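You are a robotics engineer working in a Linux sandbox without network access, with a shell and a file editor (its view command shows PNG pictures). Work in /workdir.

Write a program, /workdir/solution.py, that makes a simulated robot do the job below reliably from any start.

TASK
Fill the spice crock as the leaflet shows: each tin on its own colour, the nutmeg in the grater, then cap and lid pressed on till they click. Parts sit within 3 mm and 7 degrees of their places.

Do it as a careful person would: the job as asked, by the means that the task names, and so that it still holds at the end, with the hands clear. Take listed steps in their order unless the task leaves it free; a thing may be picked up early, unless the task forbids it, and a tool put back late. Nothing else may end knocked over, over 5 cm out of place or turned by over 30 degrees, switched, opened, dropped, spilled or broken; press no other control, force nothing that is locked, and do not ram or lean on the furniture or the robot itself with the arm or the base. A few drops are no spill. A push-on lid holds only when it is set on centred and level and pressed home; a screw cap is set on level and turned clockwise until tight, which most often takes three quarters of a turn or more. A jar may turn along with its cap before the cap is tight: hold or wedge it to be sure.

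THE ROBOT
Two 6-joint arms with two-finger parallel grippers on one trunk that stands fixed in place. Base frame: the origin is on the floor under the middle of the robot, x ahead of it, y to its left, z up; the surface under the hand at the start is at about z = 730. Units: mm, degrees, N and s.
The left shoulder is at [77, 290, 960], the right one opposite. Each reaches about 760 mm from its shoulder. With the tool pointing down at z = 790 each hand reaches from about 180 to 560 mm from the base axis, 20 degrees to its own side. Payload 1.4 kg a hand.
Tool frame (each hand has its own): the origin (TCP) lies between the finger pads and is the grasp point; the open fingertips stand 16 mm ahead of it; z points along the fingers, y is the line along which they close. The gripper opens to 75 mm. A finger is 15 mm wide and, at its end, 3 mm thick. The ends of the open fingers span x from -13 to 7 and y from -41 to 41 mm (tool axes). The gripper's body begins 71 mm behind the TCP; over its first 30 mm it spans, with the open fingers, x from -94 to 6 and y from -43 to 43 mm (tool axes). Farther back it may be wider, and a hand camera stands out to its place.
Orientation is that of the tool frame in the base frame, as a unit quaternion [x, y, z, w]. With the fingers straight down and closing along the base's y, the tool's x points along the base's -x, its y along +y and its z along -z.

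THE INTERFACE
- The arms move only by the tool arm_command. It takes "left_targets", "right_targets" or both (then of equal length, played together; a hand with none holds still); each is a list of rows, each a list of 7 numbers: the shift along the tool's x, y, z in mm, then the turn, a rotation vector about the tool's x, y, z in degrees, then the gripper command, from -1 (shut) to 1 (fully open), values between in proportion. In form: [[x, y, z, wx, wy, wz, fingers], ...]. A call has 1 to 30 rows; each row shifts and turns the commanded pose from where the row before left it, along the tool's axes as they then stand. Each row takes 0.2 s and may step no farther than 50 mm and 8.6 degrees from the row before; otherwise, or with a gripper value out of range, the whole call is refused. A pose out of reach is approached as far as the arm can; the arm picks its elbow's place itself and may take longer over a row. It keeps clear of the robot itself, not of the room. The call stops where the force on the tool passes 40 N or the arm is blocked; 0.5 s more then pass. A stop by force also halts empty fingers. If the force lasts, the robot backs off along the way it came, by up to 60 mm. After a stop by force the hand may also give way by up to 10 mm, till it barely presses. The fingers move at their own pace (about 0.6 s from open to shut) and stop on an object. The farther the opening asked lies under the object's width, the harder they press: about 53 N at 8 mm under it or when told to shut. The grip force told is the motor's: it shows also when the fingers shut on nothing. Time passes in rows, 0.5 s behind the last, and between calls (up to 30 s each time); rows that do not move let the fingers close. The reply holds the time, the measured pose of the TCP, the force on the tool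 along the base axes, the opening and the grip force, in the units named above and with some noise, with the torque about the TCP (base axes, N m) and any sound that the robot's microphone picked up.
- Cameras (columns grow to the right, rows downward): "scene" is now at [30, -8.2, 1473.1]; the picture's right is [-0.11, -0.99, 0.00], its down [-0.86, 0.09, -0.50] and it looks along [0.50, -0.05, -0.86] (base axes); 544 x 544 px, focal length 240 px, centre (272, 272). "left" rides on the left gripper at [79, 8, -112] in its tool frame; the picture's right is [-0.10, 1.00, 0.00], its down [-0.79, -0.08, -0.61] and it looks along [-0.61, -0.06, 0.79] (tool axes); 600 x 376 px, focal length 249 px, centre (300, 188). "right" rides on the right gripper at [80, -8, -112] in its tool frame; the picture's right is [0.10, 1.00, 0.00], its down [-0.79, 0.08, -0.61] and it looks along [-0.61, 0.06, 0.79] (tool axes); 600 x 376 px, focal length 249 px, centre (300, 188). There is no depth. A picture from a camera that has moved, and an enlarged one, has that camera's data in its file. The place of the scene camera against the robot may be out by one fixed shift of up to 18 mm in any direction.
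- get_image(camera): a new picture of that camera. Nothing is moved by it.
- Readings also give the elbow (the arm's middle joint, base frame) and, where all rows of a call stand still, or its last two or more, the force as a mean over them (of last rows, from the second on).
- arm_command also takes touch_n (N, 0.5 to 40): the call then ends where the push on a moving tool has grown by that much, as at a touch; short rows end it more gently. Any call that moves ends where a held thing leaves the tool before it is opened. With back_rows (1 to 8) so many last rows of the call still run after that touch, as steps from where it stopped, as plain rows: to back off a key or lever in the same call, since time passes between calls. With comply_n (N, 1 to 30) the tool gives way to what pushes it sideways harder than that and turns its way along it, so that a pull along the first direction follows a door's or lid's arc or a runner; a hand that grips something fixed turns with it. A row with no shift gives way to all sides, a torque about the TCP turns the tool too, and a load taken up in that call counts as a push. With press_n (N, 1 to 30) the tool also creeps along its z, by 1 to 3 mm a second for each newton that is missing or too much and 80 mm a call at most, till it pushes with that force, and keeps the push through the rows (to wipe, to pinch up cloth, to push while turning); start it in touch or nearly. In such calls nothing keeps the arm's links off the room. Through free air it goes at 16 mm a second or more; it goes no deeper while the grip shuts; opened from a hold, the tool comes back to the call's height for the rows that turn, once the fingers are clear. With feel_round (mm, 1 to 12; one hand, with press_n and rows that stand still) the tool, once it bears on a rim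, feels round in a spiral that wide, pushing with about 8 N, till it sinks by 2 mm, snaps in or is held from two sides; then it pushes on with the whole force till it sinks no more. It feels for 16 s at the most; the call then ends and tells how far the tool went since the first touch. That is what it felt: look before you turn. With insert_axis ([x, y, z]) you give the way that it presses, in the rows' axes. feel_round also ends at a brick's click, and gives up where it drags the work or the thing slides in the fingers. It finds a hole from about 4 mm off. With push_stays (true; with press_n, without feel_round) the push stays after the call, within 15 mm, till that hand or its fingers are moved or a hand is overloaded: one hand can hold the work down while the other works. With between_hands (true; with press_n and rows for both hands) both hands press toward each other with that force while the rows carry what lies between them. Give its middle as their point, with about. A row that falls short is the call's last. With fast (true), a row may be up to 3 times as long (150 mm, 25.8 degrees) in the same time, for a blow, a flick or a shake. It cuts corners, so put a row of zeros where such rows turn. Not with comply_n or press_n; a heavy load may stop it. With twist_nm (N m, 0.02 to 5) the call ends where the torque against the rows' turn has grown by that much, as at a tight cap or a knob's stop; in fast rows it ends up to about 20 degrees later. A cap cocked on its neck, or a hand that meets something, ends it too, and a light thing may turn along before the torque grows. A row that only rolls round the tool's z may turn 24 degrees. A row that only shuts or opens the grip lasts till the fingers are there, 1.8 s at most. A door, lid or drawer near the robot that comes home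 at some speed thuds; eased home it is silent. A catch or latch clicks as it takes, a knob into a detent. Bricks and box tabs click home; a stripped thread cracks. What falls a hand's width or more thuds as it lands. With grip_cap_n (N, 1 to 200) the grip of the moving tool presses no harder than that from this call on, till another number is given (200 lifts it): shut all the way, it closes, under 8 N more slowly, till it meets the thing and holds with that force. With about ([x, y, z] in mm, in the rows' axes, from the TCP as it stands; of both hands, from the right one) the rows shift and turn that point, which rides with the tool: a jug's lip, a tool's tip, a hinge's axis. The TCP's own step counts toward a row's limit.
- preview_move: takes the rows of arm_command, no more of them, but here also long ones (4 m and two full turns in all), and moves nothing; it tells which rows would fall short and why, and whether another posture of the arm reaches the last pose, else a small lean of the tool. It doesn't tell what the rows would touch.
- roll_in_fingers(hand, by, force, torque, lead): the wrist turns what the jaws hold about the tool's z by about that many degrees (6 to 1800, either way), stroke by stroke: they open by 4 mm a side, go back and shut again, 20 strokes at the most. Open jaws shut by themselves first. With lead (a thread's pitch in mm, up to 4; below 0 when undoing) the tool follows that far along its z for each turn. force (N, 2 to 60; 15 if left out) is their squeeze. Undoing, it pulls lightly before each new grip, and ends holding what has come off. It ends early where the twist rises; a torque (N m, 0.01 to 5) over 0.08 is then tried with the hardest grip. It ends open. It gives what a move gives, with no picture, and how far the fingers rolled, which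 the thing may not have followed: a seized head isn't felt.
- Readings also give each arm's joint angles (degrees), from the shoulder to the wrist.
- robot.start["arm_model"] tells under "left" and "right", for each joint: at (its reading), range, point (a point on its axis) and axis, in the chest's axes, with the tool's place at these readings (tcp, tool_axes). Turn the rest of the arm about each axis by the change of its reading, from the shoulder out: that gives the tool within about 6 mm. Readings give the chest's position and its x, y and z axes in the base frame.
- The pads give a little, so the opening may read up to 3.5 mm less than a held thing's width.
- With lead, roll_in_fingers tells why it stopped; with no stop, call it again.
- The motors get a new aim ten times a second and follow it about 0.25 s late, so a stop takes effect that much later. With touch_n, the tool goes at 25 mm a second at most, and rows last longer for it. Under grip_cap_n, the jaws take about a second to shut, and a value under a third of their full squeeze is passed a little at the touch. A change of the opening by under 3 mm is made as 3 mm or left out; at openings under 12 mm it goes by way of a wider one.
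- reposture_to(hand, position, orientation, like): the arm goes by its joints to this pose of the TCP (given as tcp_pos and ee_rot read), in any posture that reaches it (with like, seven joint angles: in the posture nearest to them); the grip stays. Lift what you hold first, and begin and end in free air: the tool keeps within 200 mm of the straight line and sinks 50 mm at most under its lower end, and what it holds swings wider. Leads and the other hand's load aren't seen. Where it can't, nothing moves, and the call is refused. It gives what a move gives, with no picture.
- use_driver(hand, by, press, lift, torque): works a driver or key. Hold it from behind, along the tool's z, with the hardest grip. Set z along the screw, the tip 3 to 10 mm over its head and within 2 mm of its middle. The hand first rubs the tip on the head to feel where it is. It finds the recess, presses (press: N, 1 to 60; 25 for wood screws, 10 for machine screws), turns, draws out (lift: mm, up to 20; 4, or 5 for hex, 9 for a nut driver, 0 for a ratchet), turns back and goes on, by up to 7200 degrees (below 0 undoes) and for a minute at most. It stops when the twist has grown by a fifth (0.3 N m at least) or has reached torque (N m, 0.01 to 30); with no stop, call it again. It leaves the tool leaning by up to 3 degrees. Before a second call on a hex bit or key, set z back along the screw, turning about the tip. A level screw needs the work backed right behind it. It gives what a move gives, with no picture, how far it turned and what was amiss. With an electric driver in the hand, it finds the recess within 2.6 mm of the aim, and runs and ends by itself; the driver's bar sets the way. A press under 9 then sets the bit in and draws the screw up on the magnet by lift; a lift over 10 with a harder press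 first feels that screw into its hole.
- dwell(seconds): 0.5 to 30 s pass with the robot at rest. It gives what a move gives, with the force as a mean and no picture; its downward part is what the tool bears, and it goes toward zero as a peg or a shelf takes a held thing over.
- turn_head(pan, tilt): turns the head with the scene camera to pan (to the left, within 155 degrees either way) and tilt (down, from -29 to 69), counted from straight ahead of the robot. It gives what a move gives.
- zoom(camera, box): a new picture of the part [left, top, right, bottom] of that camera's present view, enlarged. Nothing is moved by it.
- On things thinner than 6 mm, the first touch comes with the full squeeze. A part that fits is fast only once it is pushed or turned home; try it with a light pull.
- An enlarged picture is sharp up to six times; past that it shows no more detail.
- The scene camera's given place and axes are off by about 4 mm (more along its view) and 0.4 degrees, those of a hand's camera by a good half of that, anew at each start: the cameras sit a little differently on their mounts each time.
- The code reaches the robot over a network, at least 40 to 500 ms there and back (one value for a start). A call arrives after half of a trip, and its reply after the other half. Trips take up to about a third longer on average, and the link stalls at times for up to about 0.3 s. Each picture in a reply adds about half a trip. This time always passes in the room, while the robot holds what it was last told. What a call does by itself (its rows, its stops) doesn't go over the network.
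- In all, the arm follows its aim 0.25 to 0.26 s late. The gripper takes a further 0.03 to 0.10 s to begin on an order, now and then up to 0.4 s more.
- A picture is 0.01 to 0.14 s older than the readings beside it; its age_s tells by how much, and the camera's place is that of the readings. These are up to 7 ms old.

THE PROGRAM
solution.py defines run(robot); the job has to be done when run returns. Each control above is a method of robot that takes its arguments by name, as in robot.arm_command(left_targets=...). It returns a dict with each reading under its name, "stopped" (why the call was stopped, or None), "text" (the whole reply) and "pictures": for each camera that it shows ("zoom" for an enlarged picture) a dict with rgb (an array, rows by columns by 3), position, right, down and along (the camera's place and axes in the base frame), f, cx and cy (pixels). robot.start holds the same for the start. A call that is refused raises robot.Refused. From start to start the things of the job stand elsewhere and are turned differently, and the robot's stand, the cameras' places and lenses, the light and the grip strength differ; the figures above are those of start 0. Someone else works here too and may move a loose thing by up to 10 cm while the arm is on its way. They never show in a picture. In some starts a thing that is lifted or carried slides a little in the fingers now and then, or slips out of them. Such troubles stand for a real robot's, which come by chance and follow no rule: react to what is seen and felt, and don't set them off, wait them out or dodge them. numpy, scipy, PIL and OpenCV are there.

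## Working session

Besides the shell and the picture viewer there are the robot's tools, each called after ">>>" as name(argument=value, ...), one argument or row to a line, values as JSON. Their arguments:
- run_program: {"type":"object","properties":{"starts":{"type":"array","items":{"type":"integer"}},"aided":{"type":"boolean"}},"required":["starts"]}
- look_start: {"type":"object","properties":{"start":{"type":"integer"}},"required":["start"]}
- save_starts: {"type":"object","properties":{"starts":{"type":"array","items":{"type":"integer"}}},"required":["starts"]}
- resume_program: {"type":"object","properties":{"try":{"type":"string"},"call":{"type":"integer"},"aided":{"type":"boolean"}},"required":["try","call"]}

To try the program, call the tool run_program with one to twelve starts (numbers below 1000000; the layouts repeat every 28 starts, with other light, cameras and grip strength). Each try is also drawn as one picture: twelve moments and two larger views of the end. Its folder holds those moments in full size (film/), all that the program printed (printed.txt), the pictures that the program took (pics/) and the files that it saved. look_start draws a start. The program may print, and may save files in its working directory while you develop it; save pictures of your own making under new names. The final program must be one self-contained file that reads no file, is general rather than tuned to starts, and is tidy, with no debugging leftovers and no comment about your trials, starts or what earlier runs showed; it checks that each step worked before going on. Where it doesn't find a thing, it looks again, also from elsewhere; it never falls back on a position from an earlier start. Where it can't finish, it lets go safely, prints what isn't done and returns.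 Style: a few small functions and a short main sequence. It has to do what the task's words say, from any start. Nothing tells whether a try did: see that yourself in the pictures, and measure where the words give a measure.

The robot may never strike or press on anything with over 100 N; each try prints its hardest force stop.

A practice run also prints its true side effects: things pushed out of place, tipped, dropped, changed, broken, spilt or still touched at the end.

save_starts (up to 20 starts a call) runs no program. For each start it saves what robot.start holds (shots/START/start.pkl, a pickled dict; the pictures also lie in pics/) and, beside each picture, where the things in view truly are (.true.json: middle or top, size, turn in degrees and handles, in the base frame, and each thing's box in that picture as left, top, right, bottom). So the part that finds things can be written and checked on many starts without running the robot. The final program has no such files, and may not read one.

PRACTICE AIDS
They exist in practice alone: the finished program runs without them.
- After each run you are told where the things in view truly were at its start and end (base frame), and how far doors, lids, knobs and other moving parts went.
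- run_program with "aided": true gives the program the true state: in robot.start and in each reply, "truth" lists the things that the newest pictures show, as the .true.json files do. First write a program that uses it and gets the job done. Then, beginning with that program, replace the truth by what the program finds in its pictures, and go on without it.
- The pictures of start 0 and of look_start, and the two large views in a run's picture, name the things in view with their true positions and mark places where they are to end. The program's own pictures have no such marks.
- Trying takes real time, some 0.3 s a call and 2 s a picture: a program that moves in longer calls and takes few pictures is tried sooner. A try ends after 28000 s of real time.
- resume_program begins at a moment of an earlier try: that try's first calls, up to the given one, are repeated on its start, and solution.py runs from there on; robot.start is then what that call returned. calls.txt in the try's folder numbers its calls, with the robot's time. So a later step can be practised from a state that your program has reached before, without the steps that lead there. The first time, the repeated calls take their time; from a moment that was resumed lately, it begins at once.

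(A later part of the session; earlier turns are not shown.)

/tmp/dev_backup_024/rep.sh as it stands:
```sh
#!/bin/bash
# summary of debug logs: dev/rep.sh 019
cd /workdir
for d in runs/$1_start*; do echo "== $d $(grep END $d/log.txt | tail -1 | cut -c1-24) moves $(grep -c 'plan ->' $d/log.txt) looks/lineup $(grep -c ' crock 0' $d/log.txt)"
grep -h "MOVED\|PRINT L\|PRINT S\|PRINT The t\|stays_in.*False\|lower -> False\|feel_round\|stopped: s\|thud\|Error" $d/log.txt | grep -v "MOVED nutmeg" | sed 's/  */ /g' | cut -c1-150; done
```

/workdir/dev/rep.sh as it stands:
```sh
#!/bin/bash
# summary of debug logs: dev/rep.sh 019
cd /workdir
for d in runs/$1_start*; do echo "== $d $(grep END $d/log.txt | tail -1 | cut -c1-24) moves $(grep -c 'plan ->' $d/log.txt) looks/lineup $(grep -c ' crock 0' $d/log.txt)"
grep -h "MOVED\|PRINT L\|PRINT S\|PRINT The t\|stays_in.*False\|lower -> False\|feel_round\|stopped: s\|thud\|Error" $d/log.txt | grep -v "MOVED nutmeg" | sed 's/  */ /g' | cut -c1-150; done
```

>>> run_program(
  starts=[159,160,152,155,141,166,173,174,180,181,183,193],
  aided=true,
)

```text
start 159: the program ran to its end; ended at 972 s after 482 calls; force stops 0; side effects: none; picture: runs/030_start159/film.png
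truly, at the start (base frame, mm): round spice crock middle [523.0, 40.0, 759.0], turned -90.0 degrees; paprika wedge tin middle [424.0, -120.0, 764.0], turned 82.0 degrees; ginger wedge tin middle [588.0, -308.0, 764.0], turned -98.0 degrees; bay wedge tin middle [484.0, -275.0, 764.0], turned -96.0 degrees; turmeric wedge tin middle [578.0, -119.0, 764.0], turned 170.0 degrees; sumac wedge tin middle [428.0, -468.0, 748.0], turned -4.0 degrees; mace wedge tin middle [576.0, -213.0, 764.0], turned 135.0 degrees; juniper wedge tin middle [622.0, -405.0, 764.0], turned -37.0 degrees; cloves wedge tin middle [374.0, -252.0, 752.0], turned 50.0 degrees; nutmeg grater middle [611.0, 486.0, 763.0], turned 78.0 degrees; whole nutmeg middle [427.0, 458.0, 752.0], turned -160.0 degrees; spice crock lid middle [437.0, 268.0, 775.0], turned 7.0 degrees; grey work board middle [527.0, 40.0, 738.0], turned -90.0 degrees
truly, at the end (base frame, mm): round spice crock middle [524.0, 40.0, 759.0], turned -90.0 degrees; paprika wedge tin middle [524.0, -12.0, 772.0], turned -90.0 degrees; ginger wedge tin middle [563.0, 3.0, 772.0], turned -44.0 degrees; bay wedge tin middle [578.0, 41.0, 772.0], turned 0.0 degrees; turmeric wedge tin middle [563.0, 78.0, 772.0], turned 45.0 degrees; mace wedge tin middle [486.0, 79.0, 772.0], turned 135.0 degrees; juniper wedge tin middle [471.0, 41.0, 772.0], turned -179.0 degrees; cloves wedge tin middle [485.0, 3.0, 772.0], turned -135.0 degrees; nutmeg grater middle [524.0, 40.0, 771.0], turned 50.0 degrees; whole nutmeg middle [523.0, 40.0, 764.0], turned 111.0 degrees; spice crock lid middle [524.0, 40.0, 803.0], turned -28.0 degrees
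Looking again: the grater is not where it was.
Looking again: the sumac is not where it was.
The crock is filled and closed.

start 160: the program ran to its end; ended at 984 s after 438 calls; force stops 0; side effects: none; picture: runs/030_start160/film.png
truly, at the start (base frame, mm): round spice crock middle [473.0, -10.0, 759.0], turned -90.0 degrees; paprika wedge tin middle [312.0, -220.0, 752.0], turned 51.0 degrees; ginger wedge tin middle [554.0, -361.0, 764.0], turned 99.0 degrees; bay wedge tin middle [355.0, -350.0, 761.0], turned 128.0 degrees; turmeric wedge tin middle [528.0, -169.0, 764.0], turned 170.0 degrees; sumac wedge tin middle [400.0, -473.0, 764.0], turned -28.0 degrees; mace wedge tin middle [526.0, -263.0, 764.0], turned 135.0 degrees; juniper wedge tin middle [562.0, -493.0, 762.0], turned -49.0 degrees; cloves wedge tin middle [422.0, -165.0, 764.0], turned 113.0 degrees; nutmeg grater middle [454.0, 436.0, 763.0], turned 136.0 degrees; grater cap middle [524.0, 342.0, 749.0], turned -104.0 degrees; spice crock lid middle [361.0, 222.0, 774.0], turned 99.0 degrees; grey work board middle [477.0, -10.0, 738.0], turned -90.0 degrees
truly, at the end (base frame, mm): round spice crock middle [473.0, -10.0, 759.0], turned -90.0 degrees; paprika wedge tin middle [474.0, -63.0, 772.0], turned -90.0 degrees; ginger wedge tin middle [511.0, -47.0, 772.0], turned -45.0 degrees; bay wedge tin middle [527.0, -9.0, 772.0], turned 0.0 degrees; turmeric wedge tin middle [512.0, 28.0, 772.0], turned 45.0 degrees; mace wedge tin middle [436.0, 28.0, 772.0], turned 135.0 degrees; juniper wedge tin middle [420.0, -9.0, 772.0], turned 180.0 degrees; cloves wedge tin middle [435.0, -48.0, 772.0], turned -136.0 degrees; nutmeg grater middle [474.0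, -10.0, 771.0], turned 78.0 degrees; grater cap middle [474.0, -10.0, 789.0], turned -169.0 degrees; spice crock lid middle [473.0, -10.0, 803.0], turned 53.0 degrees
Looking again: no grasp takes the nutmeg to its seat.
Looking again: the ginger is not where it was.
The crock is filled and closed.

start 152: the program ran to its end; ended at 939 s after 463 calls; force stops 0; side effects: none; picture: runs/030_start152/film.png
truly, at the start (base frame, mm): round spice crock middle [473.0, 40.0, 759.0], turned -90.0 degrees; paprika wedge tin middle [430.0, -208.0, 764.0], turned -180.0 degrees; ginger wedge tin middle [548.0, -327.0, 764.0], turned -92.0 degrees; bay wedge tin middle [429.0, -301.0, 764.0], turned 150.0 degrees; turmeric wedge tin middle [528.0, -119.0, 764.0], turned 170.0 degrees; sumac wedge tin middle [442.0, -453.0, 759.0], turned 64.0 degrees; mace wedge tin middle [562.0, -224.0, 764.0], turned -177.0 degrees; juniper wedge tin middle [568.0, -417.0, 764.0], turned 115.0 degrees; cloves wedge tin middle [331.0, -209.0, 752.0], turned 117.0 degrees; nutmeg grater middle [452.0, 547.0, 746.0], turned -6.0 degrees; whole nutmeg middle [456.0, 496.0, 752.0], turned 9.0 degrees; grater cap middle [512.0, 428.0, 749.0], turned -2.0 degrees; spice crock lid middle [414.0, 260.0, 775.0], turned -9.0 degrees; grey work board middle [477.0, 40.0, 738.0], turned -90.0 degrees; spice crock leaflet middle [737.0, 142.0, 863.0], turned -96.0 degrees
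truly, at the end (base frame, mm): round spice crock middle [478.0, 38.0, 759.0], turned -90.0 degrees; paprika wedge tin middle [477.0, -14.0, 772.0], turned -90.0 degrees; ginger wedge tin middle [516.0, 0.0, 772.0], turned -46.0 degrees; turmeric wedge tin middle [516.0, 76.0, 772.0], turned 45.0 degrees; mace wedge tin middle [439.0, 76.0, 772.0], turned 135.0 degrees; juniper wedge tin middle [424.0, 38.0, 772.0], turned 180.0 degrees; cloves wedge tin middle [441.0, 1.0, 772.0], turned -135.0 degrees; nutmeg grater middle [479.0, 39.0, 771.0], turned -49.0 degrees; whole nutmeg middle [478.0, 38.0, 764.0], turned -33.0 degrees; grater cap middle [479.0, 39.0, 789.0], turned -78.0 degrees; spice crock lid middle [478.0, 38.0, 803.0], turned -34.0 degrees
Looking again: the turmeric is not in the fingers.
Looking again: the cloves is not in the fingers.
The crock is filled and closed.

start 155: the program ran to its end; ended at 1035 s after 393 calls; force stops 0; side effects: none; picture: runs/030_start155/film.png
truly, at the start (base frame, mm): round spice crock middle [484.0, -6.0, 759.0], turned -90.0 degrees; paprika wedge tin middle [440.0, -254.0, 764.0], turned 180.0 degrees; ginger wedge tin middle [537.0, -341.0, 764.0], turned -150.0 degrees; bay wedge tin middle [442.0, -331.0, 764.0], turned -173.0 degrees; turmeric wedge tin middle [538.0, -166.0, 764.0], turned 170.0 degrees; sumac wedge tin middle [399.0, -437.0, 764.0], turned 138.0 degrees; mace wedge tin middle [536.0, -259.0, 764.0], turned 135.0 degrees; juniper wedge tin middle [543.0, -453.0, 764.0], turned -30.0 degrees; cloves wedge tin middle [336.0, -155.0, 748.0], turned -92.0 degrees; nutmeg grater middle [587.0, 397.0, 763.0], turned 101.0 degrees; whole nutmeg middle [588.0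, 335.0, 752.0], turned -152.0 degrees; grater cap middle [525.0, 475.0, 744.0], turned -52.0 degrees; spice crock lid middle [449.0, 229.0, 775.0], turned 175.0 degrees
truly, at the end (base frame, mm): round spice crock middle [485.0, -6.0, 759.0], turned -90.0 degrees; turmeric wedge tin middle [524.0, 31.0, 772.0], turned 44.0 degrees; nutmeg grater middle [486.0, -6.0, 771.0], turned 24.0 degrees; grater cap middle [486.0, -6.0, 789.0], turned 179.0 degrees; spice crock lid middle [485.0, -6.0, 803.0], turned 151.0 degrees
The crock is filled and closed.

start 141: the program ran to its end; ended at 1066 s after 473 calls; force stops 0; side effects: none; picture: runs/030_start141/film.png
truly, at the start (base frame, mm): round spice crock middle [536.0, -19.0, 759.0], turned -90.0 degrees; paprika wedge tin middle [385.0, -307.0, 752.0], turned 84.0 degrees; ginger wedge tin middle [587.0, -354.0, 764.0], turned -150.0 degrees; bay wedge tin middle [489.0, -360.0, 764.0], turned 150.0 degrees; turmeric wedge tin middle [589.0, -178.0, 764.0], turned 170.0 degrees; sumac wedge tin middle [443.0, -467.0, 764.0], turned -173.0 degrees; mace wedge tin middle [587.0, -272.0, 764.0], turned 135.0 degrees; juniper wedge tin middle [595.0, -483.0, 764.0], turned -16.0 degrees; cloves wedge tin middle [487.0, -246.0, 764.0], turned 107.0 degrees; nutmeg grater middle [392.0, 454.0, 746.0], turned -92.0 degrees; whole nutmeg middle [639.0, 414.0, 752.0], turned 97.0 degrees; grater cap middle [500.0, 447.0, 749.0], turned 24.0 degrees; spice crock lid middle [541.0, 203.0, 775.0], turned -90.0 degrees
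truly, at the end (base frame, mm): round spice crock middle [536.0, -19.0, 759.0], turned -90.0 degrees; turmeric wedge tin middle [575.0, 18.0, 772.0], turned 44.0 degrees; nutmeg grater middle [537.0, -19.0, 771.0], turned 174.0 degrees; whole nutmeg middle [539.0, -18.0, 764.0], turned 43.0 degrees; grater cap middle [537.0, -19.0, 789.0], turned 0.0 degrees; spice crock lid middle [536.0, -19.0, 803.0], turned -98.0 degrees
Looking again: the turmeric is not where it was.
The crock is filled and closed.

start 166: the program ran to its end; ended at 877 s after 425 calls; force stops 0; side effects: none; picture: runs/030_start166/film.png
truly, at the start (base frame, mm): round spice crock middle [472.0, -12.0, 759.0], turned -90.0 degrees; paprika wedge tin middle [389.0, -328.0, 764.0], turned 81.0 degrees; ginger wedge tin middle [526.0, -346.0, 764.0], turned -150.0 degrees; bay wedge tin middle [330.0, -235.0, 752.0], turned -138.0 degrees; turmeric wedge tin middle [527.0, -171.0, 764.0], turned 170.0 degrees; sumac wedge tin middle [354.0, -469.0, 761.0], turned -112.0 degrees; mace wedge tin middle [525.0, -264.0, 764.0], turned 135.0 degrees; juniper wedge tin middle [527.0, -438.0, 764.0], turned -170.0 degrees; cloves wedge tin middle [428.0, -172.0, 764.0], turned 160.0 degrees; nutmeg grater middle [340.0, 466.0, 746.0], turned -95.0 degrees; whole nutmeg middle [436.0, 448.0, 752.0], turned 97.0 degrees; grater cap middle [543.0, 401.0, 749.0], turned -20.0 degrees; spice crock lid middle [476.0, 210.0, 775.0], turned -90.0 degrees; grey work board middle [476.0, -12.0, 738.0], turned -90.0 degrees
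truly, at the end (base frame, mm): round spice crock middle [472.0, -12.0, 759.0], turned -90.0 degrees; paprika wedge tin middle [472.0, -64.0, 772.0], turned -90.0 degrees; ginger wedge tin middle [509.0, -48.0, 772.0], turned -45.0 degrees; bay wedge tin middle [526.0, -12.0, 772.0], turned 1.0 degrees; turmeric wedge tin middle [511.0, 26.0, 772.0], turned 46.0 degrees; mace wedge tin middle [434.0, 27.0, 772.0], turned 135.0 degrees; juniper wedge tin middle [419.0, -12.0, 772.0], turned 180.0 degrees; cloves wedge tin middle [434.0, -49.0, 772.0], turned -135.0 degrees; nutmeg grater middle [473.0, -12.0, 771.0], turned -144.0 degrees; whole nutmeg middle [472.0, -10.0, 764.0], turned 38.0 degrees; grater cap middle [473.0, -12.0, 789.0], turned -67.0 degrees; spice crock lid middle [472.0, -12.0, 803.0], turned -141.0 degrees
Looking again: the bay is not where it was.
The crock is filled and closed.

start 173: the program ran to its end; ended at 591 s after 134 calls; force stops 0; side effects: none; picture: runs/030_start173/film.png
truly, at the start (base frame, mm): round spice crock middle [523.0, -60.0, 759.0], turned -90.0 degrees; paprika wedge tin middle [468.0, -284.0, 764.0], turned -115.0 degrees; ginger wedge tin middle [577.0, -395.0, 764.0], turned -150.0 degrees; bay wedge tin middle [372.0, -381.0, 752.0], turned -172.0 degrees; turmeric wedge tin middle [578.0, -219.0, 764.0], turned 170.0 degrees; sumac wedge tin middle [473.0, -529.0, 764.0], turned 10.0 degrees; mace wedge tin middle [576.0, -313.0, 764.0], turned 135.0 degrees; juniper wedge tin middle [575.0, -543.0, 761.0], turned -101.0 degrees; cloves wedge tin middle [360.0, -275.0, 752.0], turned 29.0 degrees; nutmeg grater middle [673.0, 376.0, 745.0], turned 85.0 degrees; whole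 nutmeg middle [499.0, 325.0, 752.0], turned 22.0 degrees; grater cap middle [443.0, 361.0, 749.0], turned -139.0 degrees; spice crock lid middle [558.0, 180.0, 775.0], turned 5.0 degrees; grey work board middle [527.0, -60.0, 738.0], turned -90.0 degrees
truly, at the end (base frame, mm): round spice crock middle [523.0, -60.0, 759.0], turned -90.0 degrees; paprika wedge tin middle [468.0, -284.0, 764.0], turned -115.0 degrees; ginger wedge tin middle [577.0, -395.0, 764.0], turned -150.0 degrees; bay wedge tin middle [372.0, -381.0, 752.0], turned -172.0 degrees; turmeric wedge tin middle [578.0, -219.0, 764.0], turned 170.0 degrees; sumac wedge tin middle [473.0, -529.0, 764.0], turned 10.0 degrees; mace wedge tin middle [576.0, -313.0, 764.0], turned 135.0 degrees; juniper wedge tin middle [575.0, -543.0, 761.0], turned -101.0 degrees; cloves wedge tin middle [360.0, -275.0, 752.0], turned 29.0 degrees; nutmeg grater middle [721.0, 295.0, 746.0], turned 34.0 degrees; whole nutmeg middle [499.0, 325.0, 752.0], turned 22.0 degrees; grater cap middle [443.0, 361.0, 749.0], turned -139.0 degrees; spice crock lid middle [558.0, 180.0, 775.0], turned 5.0 degrees
Looking again: the grater is not where it was.
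Looking again: no grasp takes the grater to its seat.
Looking again: no grasp takes the grater to its seat.
Looking again: no grasp takes the grater to its seat.
Looking again: no grasp takes the grater to its seat.
Looking again: no grasp takes the grater to its seat.
Looking again: no grasp takes the grater to its seat.
Looking again: no grasp takes the grater to its seat.
Looking again: no grasp takes the grater to its seat.
Looking again: no grasp takes the grater to its seat.
Stopped: the same step fails again and again. Not in place: grater, nutmeg, cap, turmeric, bay, ginger, paprika, cloves, juniper, mace, sumac, lid.

start 174: the program ran to its end; ended at 782 s after 407 calls; force stops 0; side effects: none; picture: runs/030_start174/film.png
truly, at the start (base frame, mm): round spice crock middle [455.0, 0.0, 759.0], turned -87.0 degrees; paprika wedge tin middle [424.0, -250.0, 764.0], turned -177.0 degrees; ginger wedge tin middle [525.0, -332.0, 764.0], turned -147.0 degrees; bay wedge tin middle [336.0, -261.0, 756.0], turned 77.0 degrees; turmeric wedge tin middle [518.0, -157.0, 764.0], turned 173.0 degrees; sumac wedge tin middle [408.0, -456.0, 764.0], turned -23.0 degrees; mace wedge tin middle [520.0, -250.0, 764.0], turned 138.0 degrees; juniper wedge tin middle [516.0, -458.0, 764.0], turned -99.0 degrees; cloves wedge tin middle [382.0, -159.0, 764.0], turned -104.0 degrees; nutmeg grater middle [356.0, 513.0, 746.0], turned -175.0 degrees; whole nutmeg middle [523.0, 451.0, 752.0], turned 56.0 degrees; grater cap middle [470.0, 436.0, 749.0], turned 31.0 degrees; spice crock lid middle [449.0, 222.0, 775.0], turned -87.0 degrees; grey work board middle [459.0, 0.0, 738.0], turned -87.0 degrees; spice crock leaflet middle [743.0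, 43.0, 863.0], turned -80.0 degrees
truly, at the end (base frame, mm): round spice crock middle [461.0, -3.0, 759.0], turned -88.0 degrees; paprika wedge tin middle [463.0, -54.0, 772.0], turned -88.0 degrees; ginger wedge tin middle [500.0, -38.0, 772.0], turned -43.0 degrees; turmeric wedge tin middle [498.0, 37.0, 772.0], turned 48.0 degrees; mace wedge tin middle [422.0, 35.0, 772.0], turned 137.0 degrees; cloves wedge tin middle [427.0, -40.0, 772.0], turned -133.0 degrees; nutmeg grater middle [462.0, -3.0, 771.0], turned 82.0 degrees; whole nutmeg middle [460.0, -3.0, 764.0], turned 15.0 degrees; grater cap middle [462.0, -3.0, 789.0], turned 14.0 degrees; spice crock lid middle [461.0, -3.0, 803.0], turned -120.0 degrees
The crock is filled and closed.

start 180: the program ran to its end; ended at 856 s after 420 calls; force stops 0; side effects: none; picture: runs/030_start180/film.png
truly, at the start (base frame, mm): round spice crock middle [473.0, 40.0, 759.0], turned -90.0 degrees; paprika wedge tin middle [430.0, -208.0, 764.0], turned -180.0 degrees; ginger wedge tin middle [548.0, -327.0, 764.0], turned -92.0 degrees; bay wedge tin middle [429.0, -301.0, 764.0], turned 150.0 degrees; turmeric wedge tin middle [528.0, -119.0, 764.0], turned 170.0 degrees; sumac wedge tin middle [442.0, -453.0, 759.0], turned 64.0 degrees; mace wedge tin middle [562.0, -224.0, 764.0], turned -177.0 degrees; juniper wedge tin middle [568.0, -417.0, 764.0], turned 115.0 degrees; cloves wedge tin middle [331.0, -209.0, 752.0], turned 117.0 degrees; nutmeg grater middle [452.0, 547.0, 746.0], turned -6.0 degrees; whole nutmeg middle [456.0, 496.0, 752.0], turned 9.0 degrees; grater cap middle [512.0, 428.0, 749.0], turned -2.0 degrees; spice crock lid middle [414.0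, 260.0, 775.0], turned -9.0 degrees; grey work board middle [477.0, 40.0, 738.0], turned -90.0 degrees; spice crock leaflet middle [737.0, 142.0, 863.0], turned -96.0 degrees
truly, at the end (base frame, mm): round spice crock middle [475.0, 39.0, 759.0], turned -90.0 degrees; paprika wedge tin middle [475.0, -14.0, 772.0], turned -90.0 degrees; ginger wedge tin middle [512.0, 3.0, 772.0], turned -45.0 degrees; bay wedge tin middle [529.0, 39.0, 772.0], turned -1.0 degrees; turmeric wedge tin middle [513.0, 77.0, 772.0], turned 45.0 degrees; mace wedge tin middle [437.0, 77.0, 772.0], turned 135.0 degrees; juniper wedge tin middle [421.0, 39.0, 772.0], turned -180.0 degrees; cloves wedge tin middle [437.0, 1.0, 772.0], turned -135.0 degrees; nutmeg grater middle [476.0, 39.0, 771.0], turned -64.0 degrees; whole nutmeg middle [474.0, 40.0, 764.0], turned -73.0 degrees; grater cap middle [476.0, 39.0, 789.0], turned -67.0 degrees; spice crock lid middle [475.0, 39.0, 803.0], turned -36.0 degrees
The crock is filled and closed.

start 181: the program ran to its end; ended at 856 s after 358 calls; force stops 0; side effects: none; picture: runs/030_start181/film.png
truly, at the start (base frame, mm): round spice crock middle [487.0, -71.0, 759.0], turned -90.0 degrees; paprika wedge tin middle [323.0, -330.0, 752.0], turned -30.0 degrees; ginger wedge tin middle [538.0, -406.0, 764.0], turned -150.0 degrees; bay wedge tin middle [440.0, -412.0, 764.0], turned 150.0 degrees; turmeric wedge tin middle [540.0, -231.0, 764.0], turned 170.0 degrees; sumac wedge tin middle [426.0, -537.0, 764.0], turned 83.0 degrees; mace wedge tin middle [538.0, -324.0, 764.0], turned 135.0 degrees; juniper wedge tin middle [574.0, -536.0, 764.0], turned 170.0 degrees; cloves wedge tin middle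 [416.0, -234.0, 764.0], turned -6.0 degrees; nutmeg grater middle [429.0, 299.0, 763.0], turned -90.0 degrees; whole nutmeg middle [399.0, 387.0, 752.0], turned 105.0 degrees; grater cap middle [534.0, 333.0, 749.0], turned 56.0 degrees; spice crock lid middle [493.0, 151.0, 775.0], turned -90.0 degrees; grey work board middle [491.0, -71.0, 738.0], turned -90.0 degrees
truly, at the end (base frame, mm): round spice crock middle [488.0, -71.0, 759.0], turned -90.0 degrees; paprika wedge tin middle [487.0, -123.0, 772.0], turned -90.0 degrees; ginger wedge tin middle [525.0, -108.0, 772.0], turned -46.0 degrees; bay wedge tin middle [540.0, -71.0, 772.0], turned 0.0 degrees; turmeric wedge tin middle [526.0, -33.0, 772.0], turned 45.0 degrees; mace wedge tin middle [450.0, -33.0, 772.0], turned 135.0 degrees; juniper wedge tin middle [435.0, -70.0, 772.0], turned 180.0 degrees; cloves wedge tin middle [450.0, -108.0, 772.0], turned -136.0 degrees; nutmeg grater middle [488.0, -71.0, 771.0], turned -152.0 degrees; whole nutmeg middle [487.0, -69.0, 764.0], turned 46.0 degrees; grater cap middle [488.0, -71.0, 789.0], turned 32.0 degrees; spice crock lid middle [488.0, -71.0, 803.0], turned -120.0 degrees
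The crock is filled and closed.

start 183: the program ran to its end; ended at 847 s after 405 calls; force stops 0; side effects: none; picture: runs/030_start183/film.png
truly, at the start (base frame, mm): round spice crock middle [484.0, -6.0, 759.0], turned -90.0 degrees; paprika wedge tin middle [440.0, -254.0, 764.0], turned 180.0 degrees; ginger wedge tin middle [537.0, -341.0, 764.0], turned -150.0 degrees; bay wedge tin middle [442.0, -331.0, 764.0], turned -173.0 degrees; turmeric wedge tin middle [538.0, -166.0, 764.0], turned 170.0 degrees; sumac wedge tin middle [399.0, -437.0, 764.0], turned 138.0 degrees; mace wedge tin middle [536.0, -259.0, 764.0], turned 135.0 degrees; juniper wedge tin middle [543.0, -453.0, 764.0], turned -30.0 degrees; cloves wedge tin middle [336.0, -155.0, 748.0], turned -92.0 degrees; nutmeg grater middle [587.0, 397.0, 763.0], turned 101.0 degrees; whole nutmeg middle [588.0, 335.0, 752.0], turned -152.0 degrees; grater cap middle [525.0, 475.0, 744.0], turned -52.0 degrees; spice crock lid middle [449.0, 229.0, 775.0], turned 175.0 degrees
truly, at the end (base frame, mm): round spice crock middle [484.0, -6.0, 759.0], turned -90.0 degrees; nutmeg grater middle [485.0, -6.0, 771.0], turned 46.0 degrees; whole nutmeg middle [484.0, -4.0, 764.0], turned 143.0 degrees; grater cap middle [485.0, -6.0, 789.0], turned -148.0 degrees; spice crock lid middle [484.0, -6.0, 803.0], turned 123.0 degrees
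The crock is filled and closed.

start 193: the program ran to its end; ended at 818 s after 405 calls; force stops 0; side effects: none; picture: runs/030_start193/film.png
truly, at the start (base frame, mm): round spice crock middle [470.0, -19.0, 759.0], turned -90.0 degrees; paprika wedge tin middle [426.0, -267.0, 764.0], turned 180.0 degrees; ginger wedge tin middle [522.0, -354.0, 764.0], turned -150.0 degrees; bay wedge tin middle [396.0, -345.0, 764.0], turned -101.0 degrees; turmeric wedge tin middle [524.0, -179.0, 764.0], turned 170.0 degrees; sumac wedge tin middle [407.0, -470.0, 764.0], turned 6.0 degrees; mace wedge tin middle [522.0, -273.0, 764.0], turned 135.0 degrees; juniper wedge tin middle [549.0, -463.0, 764.0], turned 27.0 degrees; cloves wedge tin middle [348.0, -184.0, 757.0], turned -72.0 degrees; nutmeg grater middle [328.0, 346.0, 745.0], turned 88.0 degrees; whole nutmeg middle [431.0, 378.0, 752.0], turned 91.0 degrees; grater cap middle [431.0, 432.0, 749.0], turned 119.0 degrees; spice crock lid middle [475.0, 203.0, 775.0], turned -90.0 degrees; grey work board middle [474.0, -19.0, 738.0], turned -90.0 degrees
truly, at the end (base frame, mm): round spice crock middle [474.0, -21.0, 759.0], turned -90.0 degrees; paprika wedge tin middle [474.0, -74.0, 772.0], turned -90.0 degrees; ginger wedge tin middle [510.0, -58.0, 772.0], turned -45.0 degrees; bay wedge tin middle [528.0, -21.0, 772.0], turned 1.0 degrees; turmeric wedge tin middle [512.0, 17.0, 772.0], turned 45.0 degrees; mace wedge tin middle [435.0, 17.0, 772.0], turned 135.0 degrees; juniper wedge tin middle [420.0, -21.0, 772.0], turned -180.0 degrees; cloves wedge tin middle [437.0, -57.0, 772.0], turned -135.0 degrees; nutmeg grater middle [474.0, -22.0, 771.0], turned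 -105.0 degrees; whole nutmeg middle [472.0, -21.0, 764.0], turned 45.0 degrees; grater cap middle [474.0, -22.0, 789.0], turned 49.0 degrees; spice crock lid middle [474.0, -21.0, 803.0], turned -147.0 degrees
The crock is filled and closed.
```

```bash
cd /workdir; cp dev/final_v2.txt solution.py; dev/rep.sh 030
```

```text
== runs/030_start141 END 1063.4 real 1983.272 moves 19 looks/lineup 79
PRINT Looking again: the turmeric is not where it was.
== runs/030_start152 END 937.2 real 1983.8723 moves 17 looks/lineup 79
 MOVED crock [474.0, 39.0, 759.0] [478.0, 38.0, 759.0] 0
 CMD 65 {'press_n': 6, 'feel_round': 4} stopped: stopped in row 12 (left hand): it sank and bears again, or is held from two sides; the commanded pose
 CMD 165 {} stopped: stopped in row 4 (left hand): the held thing left the tool; the commanded pose is now the measured one {} F [1.5, -0.9, -3.0] w 0
PRINT Looking again: the turmeric is not in the fingers.
 CMD 311 {} stopped: stopped in row 5 (right hand): the held thing left the tool; the commanded pose is now the measured one {} F [2.1, -0.2, -3.7] w 
PRINT Looking again: the cloves is not in the fingers.
== runs/030_start155 END 1032.9 real 2175.150 moves 14 looks/lineup 70
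== runs/030_start159 END 970.3 real 1978.6395 moves 18 looks/lineup 84
PRINT Looking again: the grater is not where it was.
 CMD 214 {'press_n': 6, 'feel_round': 4} stopped: {'the right tool went since the first touch': [0.0, 0.8, -0.4]} F [-0.7, -1.7, 6.2] w 12.9 [556.9, 4
 lower -> False ginger [ 2.8 5.6 18.2 1. -2.4]
PRINT Looking again: the sumac is not where it was.
== runs/030_start160 END 981.7 real 1957.2371 moves 17 looks/lineup 76
PRINT Looking again: no grasp takes the nutmeg to its seat.
PRINT Looking again: the ginger is not where it was.
== runs/030_start166 END 874.5 real 1732.9345 moves 16 looks/lineup 75
PRINT Looking again: the bay is not where it was.
== runs/030_start173 END 577.8 real 1366.4982 moves 4 looks/lineup 27
PRINT Looking again: the grater is not where it was.
PRINT Looking again: no grasp takes the grater to its seat.
PRINT Looking again: no grasp takes the grater to its seat.
PRINT Looking again: no grasp takes the grater to its seat.
PRINT Looking again: no grasp takes the grater to its seat.
PRINT Looking again: no grasp takes the grater to its seat.
PRINT Looking again: no grasp takes the grater to its seat.
PRINT Looking again: no grasp takes the grater to its seat.
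PRINT Looking again: no grasp takes the grater to its seat.
PRINT Looking again: no grasp takes the grater to its seat.
PRINT Stopped: the same step fails again and again. Not in place: grater, nutmeg, cap, turmeric, bay, ginger, paprika, cloves, juniper, mace, sumac, l
== runs/030_start174 END 780.2 real 1677.9376 moves 15 looks/lineup 75
 MOVED crock [455.0, 0.0, 759.0] [458.0, -2.0, 759.0] 0
 MOVED crock [458.0, -2.0, 759.0] [461.0, -3.0, 759.0] 0
 CMD 68 {'press_n': 6, 'feel_round': 4} stopped: stopped in row 12 (left hand): it sank and bears again, or is held from two sides; the commanded pose
== runs/030_start180 END 853.9 real 1793.0325 moves 15 looks/lineup 75
== runs/030_start181 END 853.3 real 1656.0055 moves 12 looks/lineup 71
 CMD 42 {'press_n': 6, 'feel_round': 4} stopped: stopped in row 12 (left hand): it sank and bears again, or is held from two sides; the commanded pose
== runs/030_start183 END 845.1 real 1748.4218 moves 14 looks/lineup 73
== runs/030_start193 END 815.6 real 1719.9565 moves 14 looks/lineup 78
 CMD 65 {'press_n': 6, 'feel_round': 4} stopped: stopped in row 12 (left hand): it sank and bears again, or is held from two sides; the commanded pose
 lower -> False grater [ 8.5 -6.1 5.9 -1.5 -4.3]
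```

```bash
cd /workdir; sed -n '/survey ->/,$p' runs/030_start173/log.txt | grep -v "crock 0" | cut -c1-230 | sed '1s/.*| grater/grater/' | head -40; echo; grep -B6 -A8 "no grasp" runs/030_start160/log.txt | grep -v "crock 0" | cut -c1-220 | head -20
```

```text
survey -> v12 lid 0.60 [550.2 169.9 756.1] tilt0.6 yaw-0.3 | turmeric 0.61 [ 566.3 -228.7  755.5] tilt0.8 yaw170.1 | bay 0.58 [ 359.3 -389.6  743.2] tilt0.2 yaw-172.2 | paprika 0.55 [ 457.4 -295.5  755.5] tilt0.9 yaw-115.5 | junip
plan -> grater  true [150. 436.] z745.0 t90 seen tilt86.2 yaw-9.2 left lean 130 pick q[  8  26  52  70 -10  13] s463 put [356.1 331.1 758.4] q[ -5  57 110  47  44 -96] s297 final False
[38 #23] pick left grater
  v15 grater 0.07 [652.  352.3 772.9] tilt84.3 yaw-4.6 moved [  7.2 -14.3  14.5  -0.1  -1.9   2.8]
  TROUBLE the grater is not where it was
PRINT Looking again: the grater is not where it was.
survey -> v18 grater 0.49 [703.1 302.2 758.6] tilt89.8 yaw-50.9
TROUBLE no grasp takes the grater to its seat
PRINT Looking again: no grasp takes the grater to its seat.
survey -> v23 grater 0.31 [678.1  38.  758.6] tilt89.9 yaw-115.3
TROUBLE no grasp takes the grater to its seat
PRINT Looking again: no grasp takes the grater to its seat.
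survey -> v29 grater 0.28 [677.7 -12.2 758.6] tilt90.0 yaw-28.4
TROUBLE no grasp takes the grater to its seat
PRINT Looking again: no grasp takes the grater to its seat.
survey -> v35 grater 0.27 [696.  254.7 759.1] tilt91.0 yaw-66.2
plan -> grater  true [198. 355.] z746.0 t90 seen tilt91.0 yaw-66.2 left lean 70 pick q[   6   18   39   48  -12 -106] s487 put [356.  331.  759.2] q[ 29  48  95  36 -17 -57] s347 final False
[79 #49] pick left grater
  v39 grater 0.51 [717.1 266.1 758.3] tilt91.2 yaw-134.7 moved [21.  11.4 -0.8 -2.6  4.4  6.9]
TROUBLE no grasp takes the grater to its seat
PRINT Looking again: no grasp takes the grater to its seat.
survey -> v42 grater 0.24
survey -> v48 grater 0.29
plan -> grater  true [198. 355.] z746.0 t90 seen tilt91.0 yaw-68.6 left lean 70 pick q[   7   18   38   47  -13 -105] s489 put [356.  331.  759.2] q[ 29  49  95  36 -17 -57] s347 final False
[259 #70] pick left grater
  v52 grater 0.55 [717.5 267.2 758.8] tilt91.2 yaw11.1 moved [22.1 12.9 -0.4  1.3 -2.9  8.2]
TROUBLE no grasp takes the grater to its seat
PRINT Looking again: no grasp takes the grater to its seat.
survey -> v55 grater 0.26 [ 648.7 -197.1  758.9] tilt90.0 yaw-16.1
TROUBLE no grasp takes the grater to its seat
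PRINT Looking again: no grasp takes the grater to its seat.
survey -> v61 grater 0.25 [695.4 254.6 759.3] tilt91.3 yaw-65.1
survey -> v67 grater 0.32
plan -> grater  true [198. 355.] z746.0 t90 seen tilt91.1 yaw-67.2 left lean 85 pick q[   2   16   28   35    4 -109] s501 put [356.  331.  759.3] q[ 23  56 104  45  -5 -65] s320 final False
[390 #97] pick left grater
  v71 grater 0.48 [718.5 267.5 758.9] tilt90.2 yaw-130.8 moved [22.8 12.6 -0.5  0.4  1.1  8. ]
TROUBLE no grasp takes the grater to its seat
PRINT Looking again: no grasp takes the grater to its seat.
survey -> v74 grater 0.22 [ 642.9 -290.5  794.2] tilt133.8 yaw0.2
survey -> v80 grater 0.27

v22 grater 0.54 [485.3 -18.6 745.6] tilt1.5 yaw-0.0 moved [ 1.4 -0.4  0.2 -1.2 -0.9 -0. ]
stays_in -> grater True true [1. 0.] z771.0 t0
survey -> v23 
plan -> nutmeg  true [-201.  436.] z740.0 t174 seen tilt0.0 yaw0.7 left lean 26 pick q[ 25  73 135  77  17 -39] s199 put [483.9 -18.2 786.8] q[-36  40  60  42  -1  10] s448 final True
[116 #49] pick left nutmeg
  v26 nutmeg 0.68 [272.1 413.9 719.6] tilt0.3 yaw0.8 moved [-9.5 -3.1 -7.1  0.1 -0.3  0.1]
TROUBLE no grasp takes the nutmeg to its seat
PRINT Looking again: no grasp takes the nutmeg to its seat.
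survey -> v29 nutmeg 0.28
plan -> nutmeg  true [-201.  436.] z740.0 t174 seen tilt0.0 yaw0.2 left lean 26 pick q[ 25  67 124  55  22 -87] s243 put [483.9 -18.1 786.8] q[-36  40  60  42  -1  10] s448 final True
[133 #58] pick left nutmeg
  v33 nutmeg 0.69 [266.9 413.7 724.5] tilt0.6 yaw-0.5 moved [-14.7  -3.3  -2.2  -0.1  -0.6  -0.7]
  v34 nutmeg 0.64 [268.9 409.7 723.5] tilt0.9 yaw1.6 moved [ 2.  -4.  -1.  -0.8  0.2  2.1]
  reach -> off [-0.5  0.3  0.2  0.3  0.3 -0.1]
```

```bash
cd /workdir; grep -B9 -A4 "held thing left" runs/030_start152/log.txt | grep -v "crock 0" | cut -c1-210; echo; grep -B18 -A14 "lower -> False" runs/030_start159/log.txt | cut -c1-200
```

```text
survey -> v68 turmeric 0.84 [311.4 -29.7 730.1] tilt0.3 yaw-68.3
plan -> turmeric  true r176.5 z752.0 t0 seen tilt0.3 yaw-68.3 left lean 26 pick q[-48  56  94  55 -21  52] s352 put [514.7  71.4 749.2] q[-30  40  62  42  18 -37] s443 final True
[328 #156] pick left turmeric
  v71 tin 0.73 [308.7 -31.9 730.7] tilt0.8 yaw-68.4 moved [-2.7 -2.2  0.6  0.5 -0.8 -0.1]
  v72 tin 0.70 [309.9 -31.3 730.9] tilt0.9 yaw-68.1 moved [ 1.2  0.5  0.2  0.  -0.1  0.3]
  reach -> off [-0.8  0.8 -1.   0.2 -0.4 -0.4]
  set_fingers -> w 12.9
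  CMD 165 {} stopped: stopped in row 4 (left hand): the held thing left the tool; the commanded pose is now the measured one {} F [1.5, -0.9, -3.0] w 0.0 [313.3, -24.1, 809.9]
  TROUBLE the turmeric is not in the fingers
PRINT Looking again: the turmeric is not in the fingers.
[348 #165] let_go left turmeric
--
v127 tin 0.69 [475.6 -22.8 748.9] tilt0.7 yaw-90.4 moved [ 0.2  0.2  0.1  0.2 -0.4 -0.2]
stays_in -> paprika True true r52.0 z772.0 t0
survey -> v128 
plan -> cloves  true r287.4 z752.0 t0 seen tilt1.5 yaw117.5 right lean 20 pick q[ 23  74 122  56 -19  71] s252 put [436.2  -6.7 748.7] q[ 37  44  68  43   8 -20] s428 final True
[618 #301] pick right cloves
  v131 tin 0.70 [ 321.2 -211.6  726.4] tilt1.3 yaw116.6 moved [-5.5 -0.4 -4.3 -0.5  2.6 -0.9]
  v132 tin 0.76 [ 321.5 -209.5  726.4] tilt1.5 yaw116.8 moved [0.3 2.  0.1 0.1 0.1 0.2]
  reach -> off [ 0.3  2.8 -0.3  0.2 -0.1  0.2]
  set_fingers -> w 12.9
  CMD 311 {} stopped: stopped in row 5 (right hand): the held thing left the tool; the commanded pose is now the measured one {} F [2.1, -0.2, -3.7] w 0.0 [323.7, -197.3, 808.7]
  TROUBLE the cloves is not in the fingers
PRINT Looking again: the cloves is not in the fingers.
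[640 #311] let_go right cloves

[371 #195] pick right ginger
  v92 tin 0.74 [ 578.6 -304.   747.9] tilt1.4 yaw-98.1 moved [-4.5 -1.6 -4.1  1.1  5.6 -0.5]
  v93 tin 0.70 [ 578.9 -302.2  747.7] tilt1.5 yaw-98.0 moved [ 0.3  1.8 -0.1  0.2  0.2  0.2]
  reach -> off [-0.3  0.8 -1.   0.2 -0.2 -0. ]
  set_fingers -> w 12.9
  v94 tin 0.60 [ 578.6 -301.9  772.2] tilt2.5 yaw-98.8 moved [ 0.2  0.3  1.3 -0.1  0.7 -0.9]
[389 #204] insert right ginger
  v95 tin 0.66 [559.9  10.  834.7] tilt1.8 yaw-45.7 moved [-0.7 -0.3  0.5 -0.2 -0.2 -0.2]
  v95 crock 0.42 [517.4  50.4 748.9] tilt0.7 yaw1.0 moved [ 0.9  1.6 -1.  -0.3 -0.2  0.6]
  v96 tin 0.70 [550.8   7.1 808.8] tilt1.9 yaw-43.3 moved [-0.  -0.3 -0.2 -0.5  0.3 -0.4]
  v96 crock 0.44 [515.1  50.2 749.4] tilt0.4 yaw0.3 moved [-2.3 -0.2  0.5  0.2  0.2 -0.7]
  v97 tin 0.69 [553.9  11.9 809.5] tilt0.5 yaw-45.0 moved [-0.1 -0.   0.1 -0.  -0.1 -0.1]
  v97 crock 0.45 [515.6  50.6 749.5] tilt0.7 yaw0.3 moved [ 0.5  0.4  0.1  0.2 -0.4 -0.1]
  line_up -> [-1.   0.4 52.4 -0.3  0.4] true r52.3 z823.0 t1
  CMD 213 {'press_n': 6} stopped:  {} F [-0.5, -0.5, 8.9] w 12.9 [557.6, 3.0, 815.3]
  press -> at [ 1.5  3.8 18.1  0.1 -0. ] F[-0.9 -1.1  5.2]
  CMD 214 {'press_n': 6, 'feel_round': 4} stopped:  {'the right tool went since the first touch': [0.0, 0.8, -0.4]} F [-0.7, -1.7, 6.2] w 12.9 [556.9, 4.3, 815.0]
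  press -> at [ 2.8  5.6 18.2  1.  -2.4] F[-2.1 -1.9  7.3]
  lower -> False ginger [ 2.8  5.6 18.2  1.  -2.4]
  MOVED nutmeg [525.0, 42.0, 764.0] [523.0, 40.0, 764.0] 9
  v98 tin 0.68 [544.1  12.3 810. ] tilt2.8 yaw-46.0 moved [-2.4 -0.9 -0.  -1.3  3.3 -0.3]
  v98 crock 0.51 [515.4  50.8 752. ] tilt0.4 yaw0.5 moved [-1.   2.   2.  -0.2  0.1  0.1]
  v99 tin 0.64 [553.4  10.6 819.1] tilt0.0 yaw-43.8 moved [-0.8 -0.1  0.5  0.4 -0.1  0.4]
  v99 crock 0.48 [516.2  49.8 749.9] tilt0.5 yaw0.2 moved [ 0.7 -1.  -2.  -0.1 -0.1 -0.3]
  v100 tin 0.66 [555.5  12.1 811.9] tilt0.7 yaw-44.8 moved [ 0.8  0.2 -0.4  0.  -0.2  0.3]
  v100 crock 0.48 [515.4  50.6 749.9] tilt0.4 yaw0.3 moved [-0.8  0.8 -0.1 -0.   0.1  0.1]
  line_up -> [ 0.7  0.5 54.5 -0.2 -0.2] true r53.1 z826.0 t1
  CMD 222 {'press_n': 6} stopped:  {} F [-4.8, -2.9, 8.6] w 12.9 [555.9, 0.4, 797.7]
  press -> at [-0.7  0.1  0.6 -0.6  0.2] F[-1.  -1.3  2.9]
  lower -> True ginger [-0.7  0.1  0.6 -0.6  0.2]
v101 crock 0.57 [516.9  49.1 749.9] tilt0.4 yaw0.4 moved [-0.1  0.   0.   0.  -0.  -0.1]
v102 crock 0.57 [516.9  49.  749.9] tilt0.4 yaw0.7 moved [-0.1 -0.   0.   0.  -0.   0.1]
v102 tin 0.62 [560.6   9.5 757.5] tilt2.8 yaw-44.5 moved [ 3.9 -0.8  0.2 -0.3 -2.4 -0.2]
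```

```bash
cd /workdir; ls; wc -l solution.py dev/p*.py; cmp solution.py dev/final_v2.txt
```

```text
dev
kin0.py
pics
runs
shots
solution.py
start0
tab.py
  1258 solution.py
   238 dev/p1_geometry.py
   180 dev/p2_vision.py
   175 dev/p3_arm.py
   141 dev/p4_plan.py
   246 dev/p5_survey.py
   272 dev/p6_job.py
  1258 dev/prog.py
  3768 total
```

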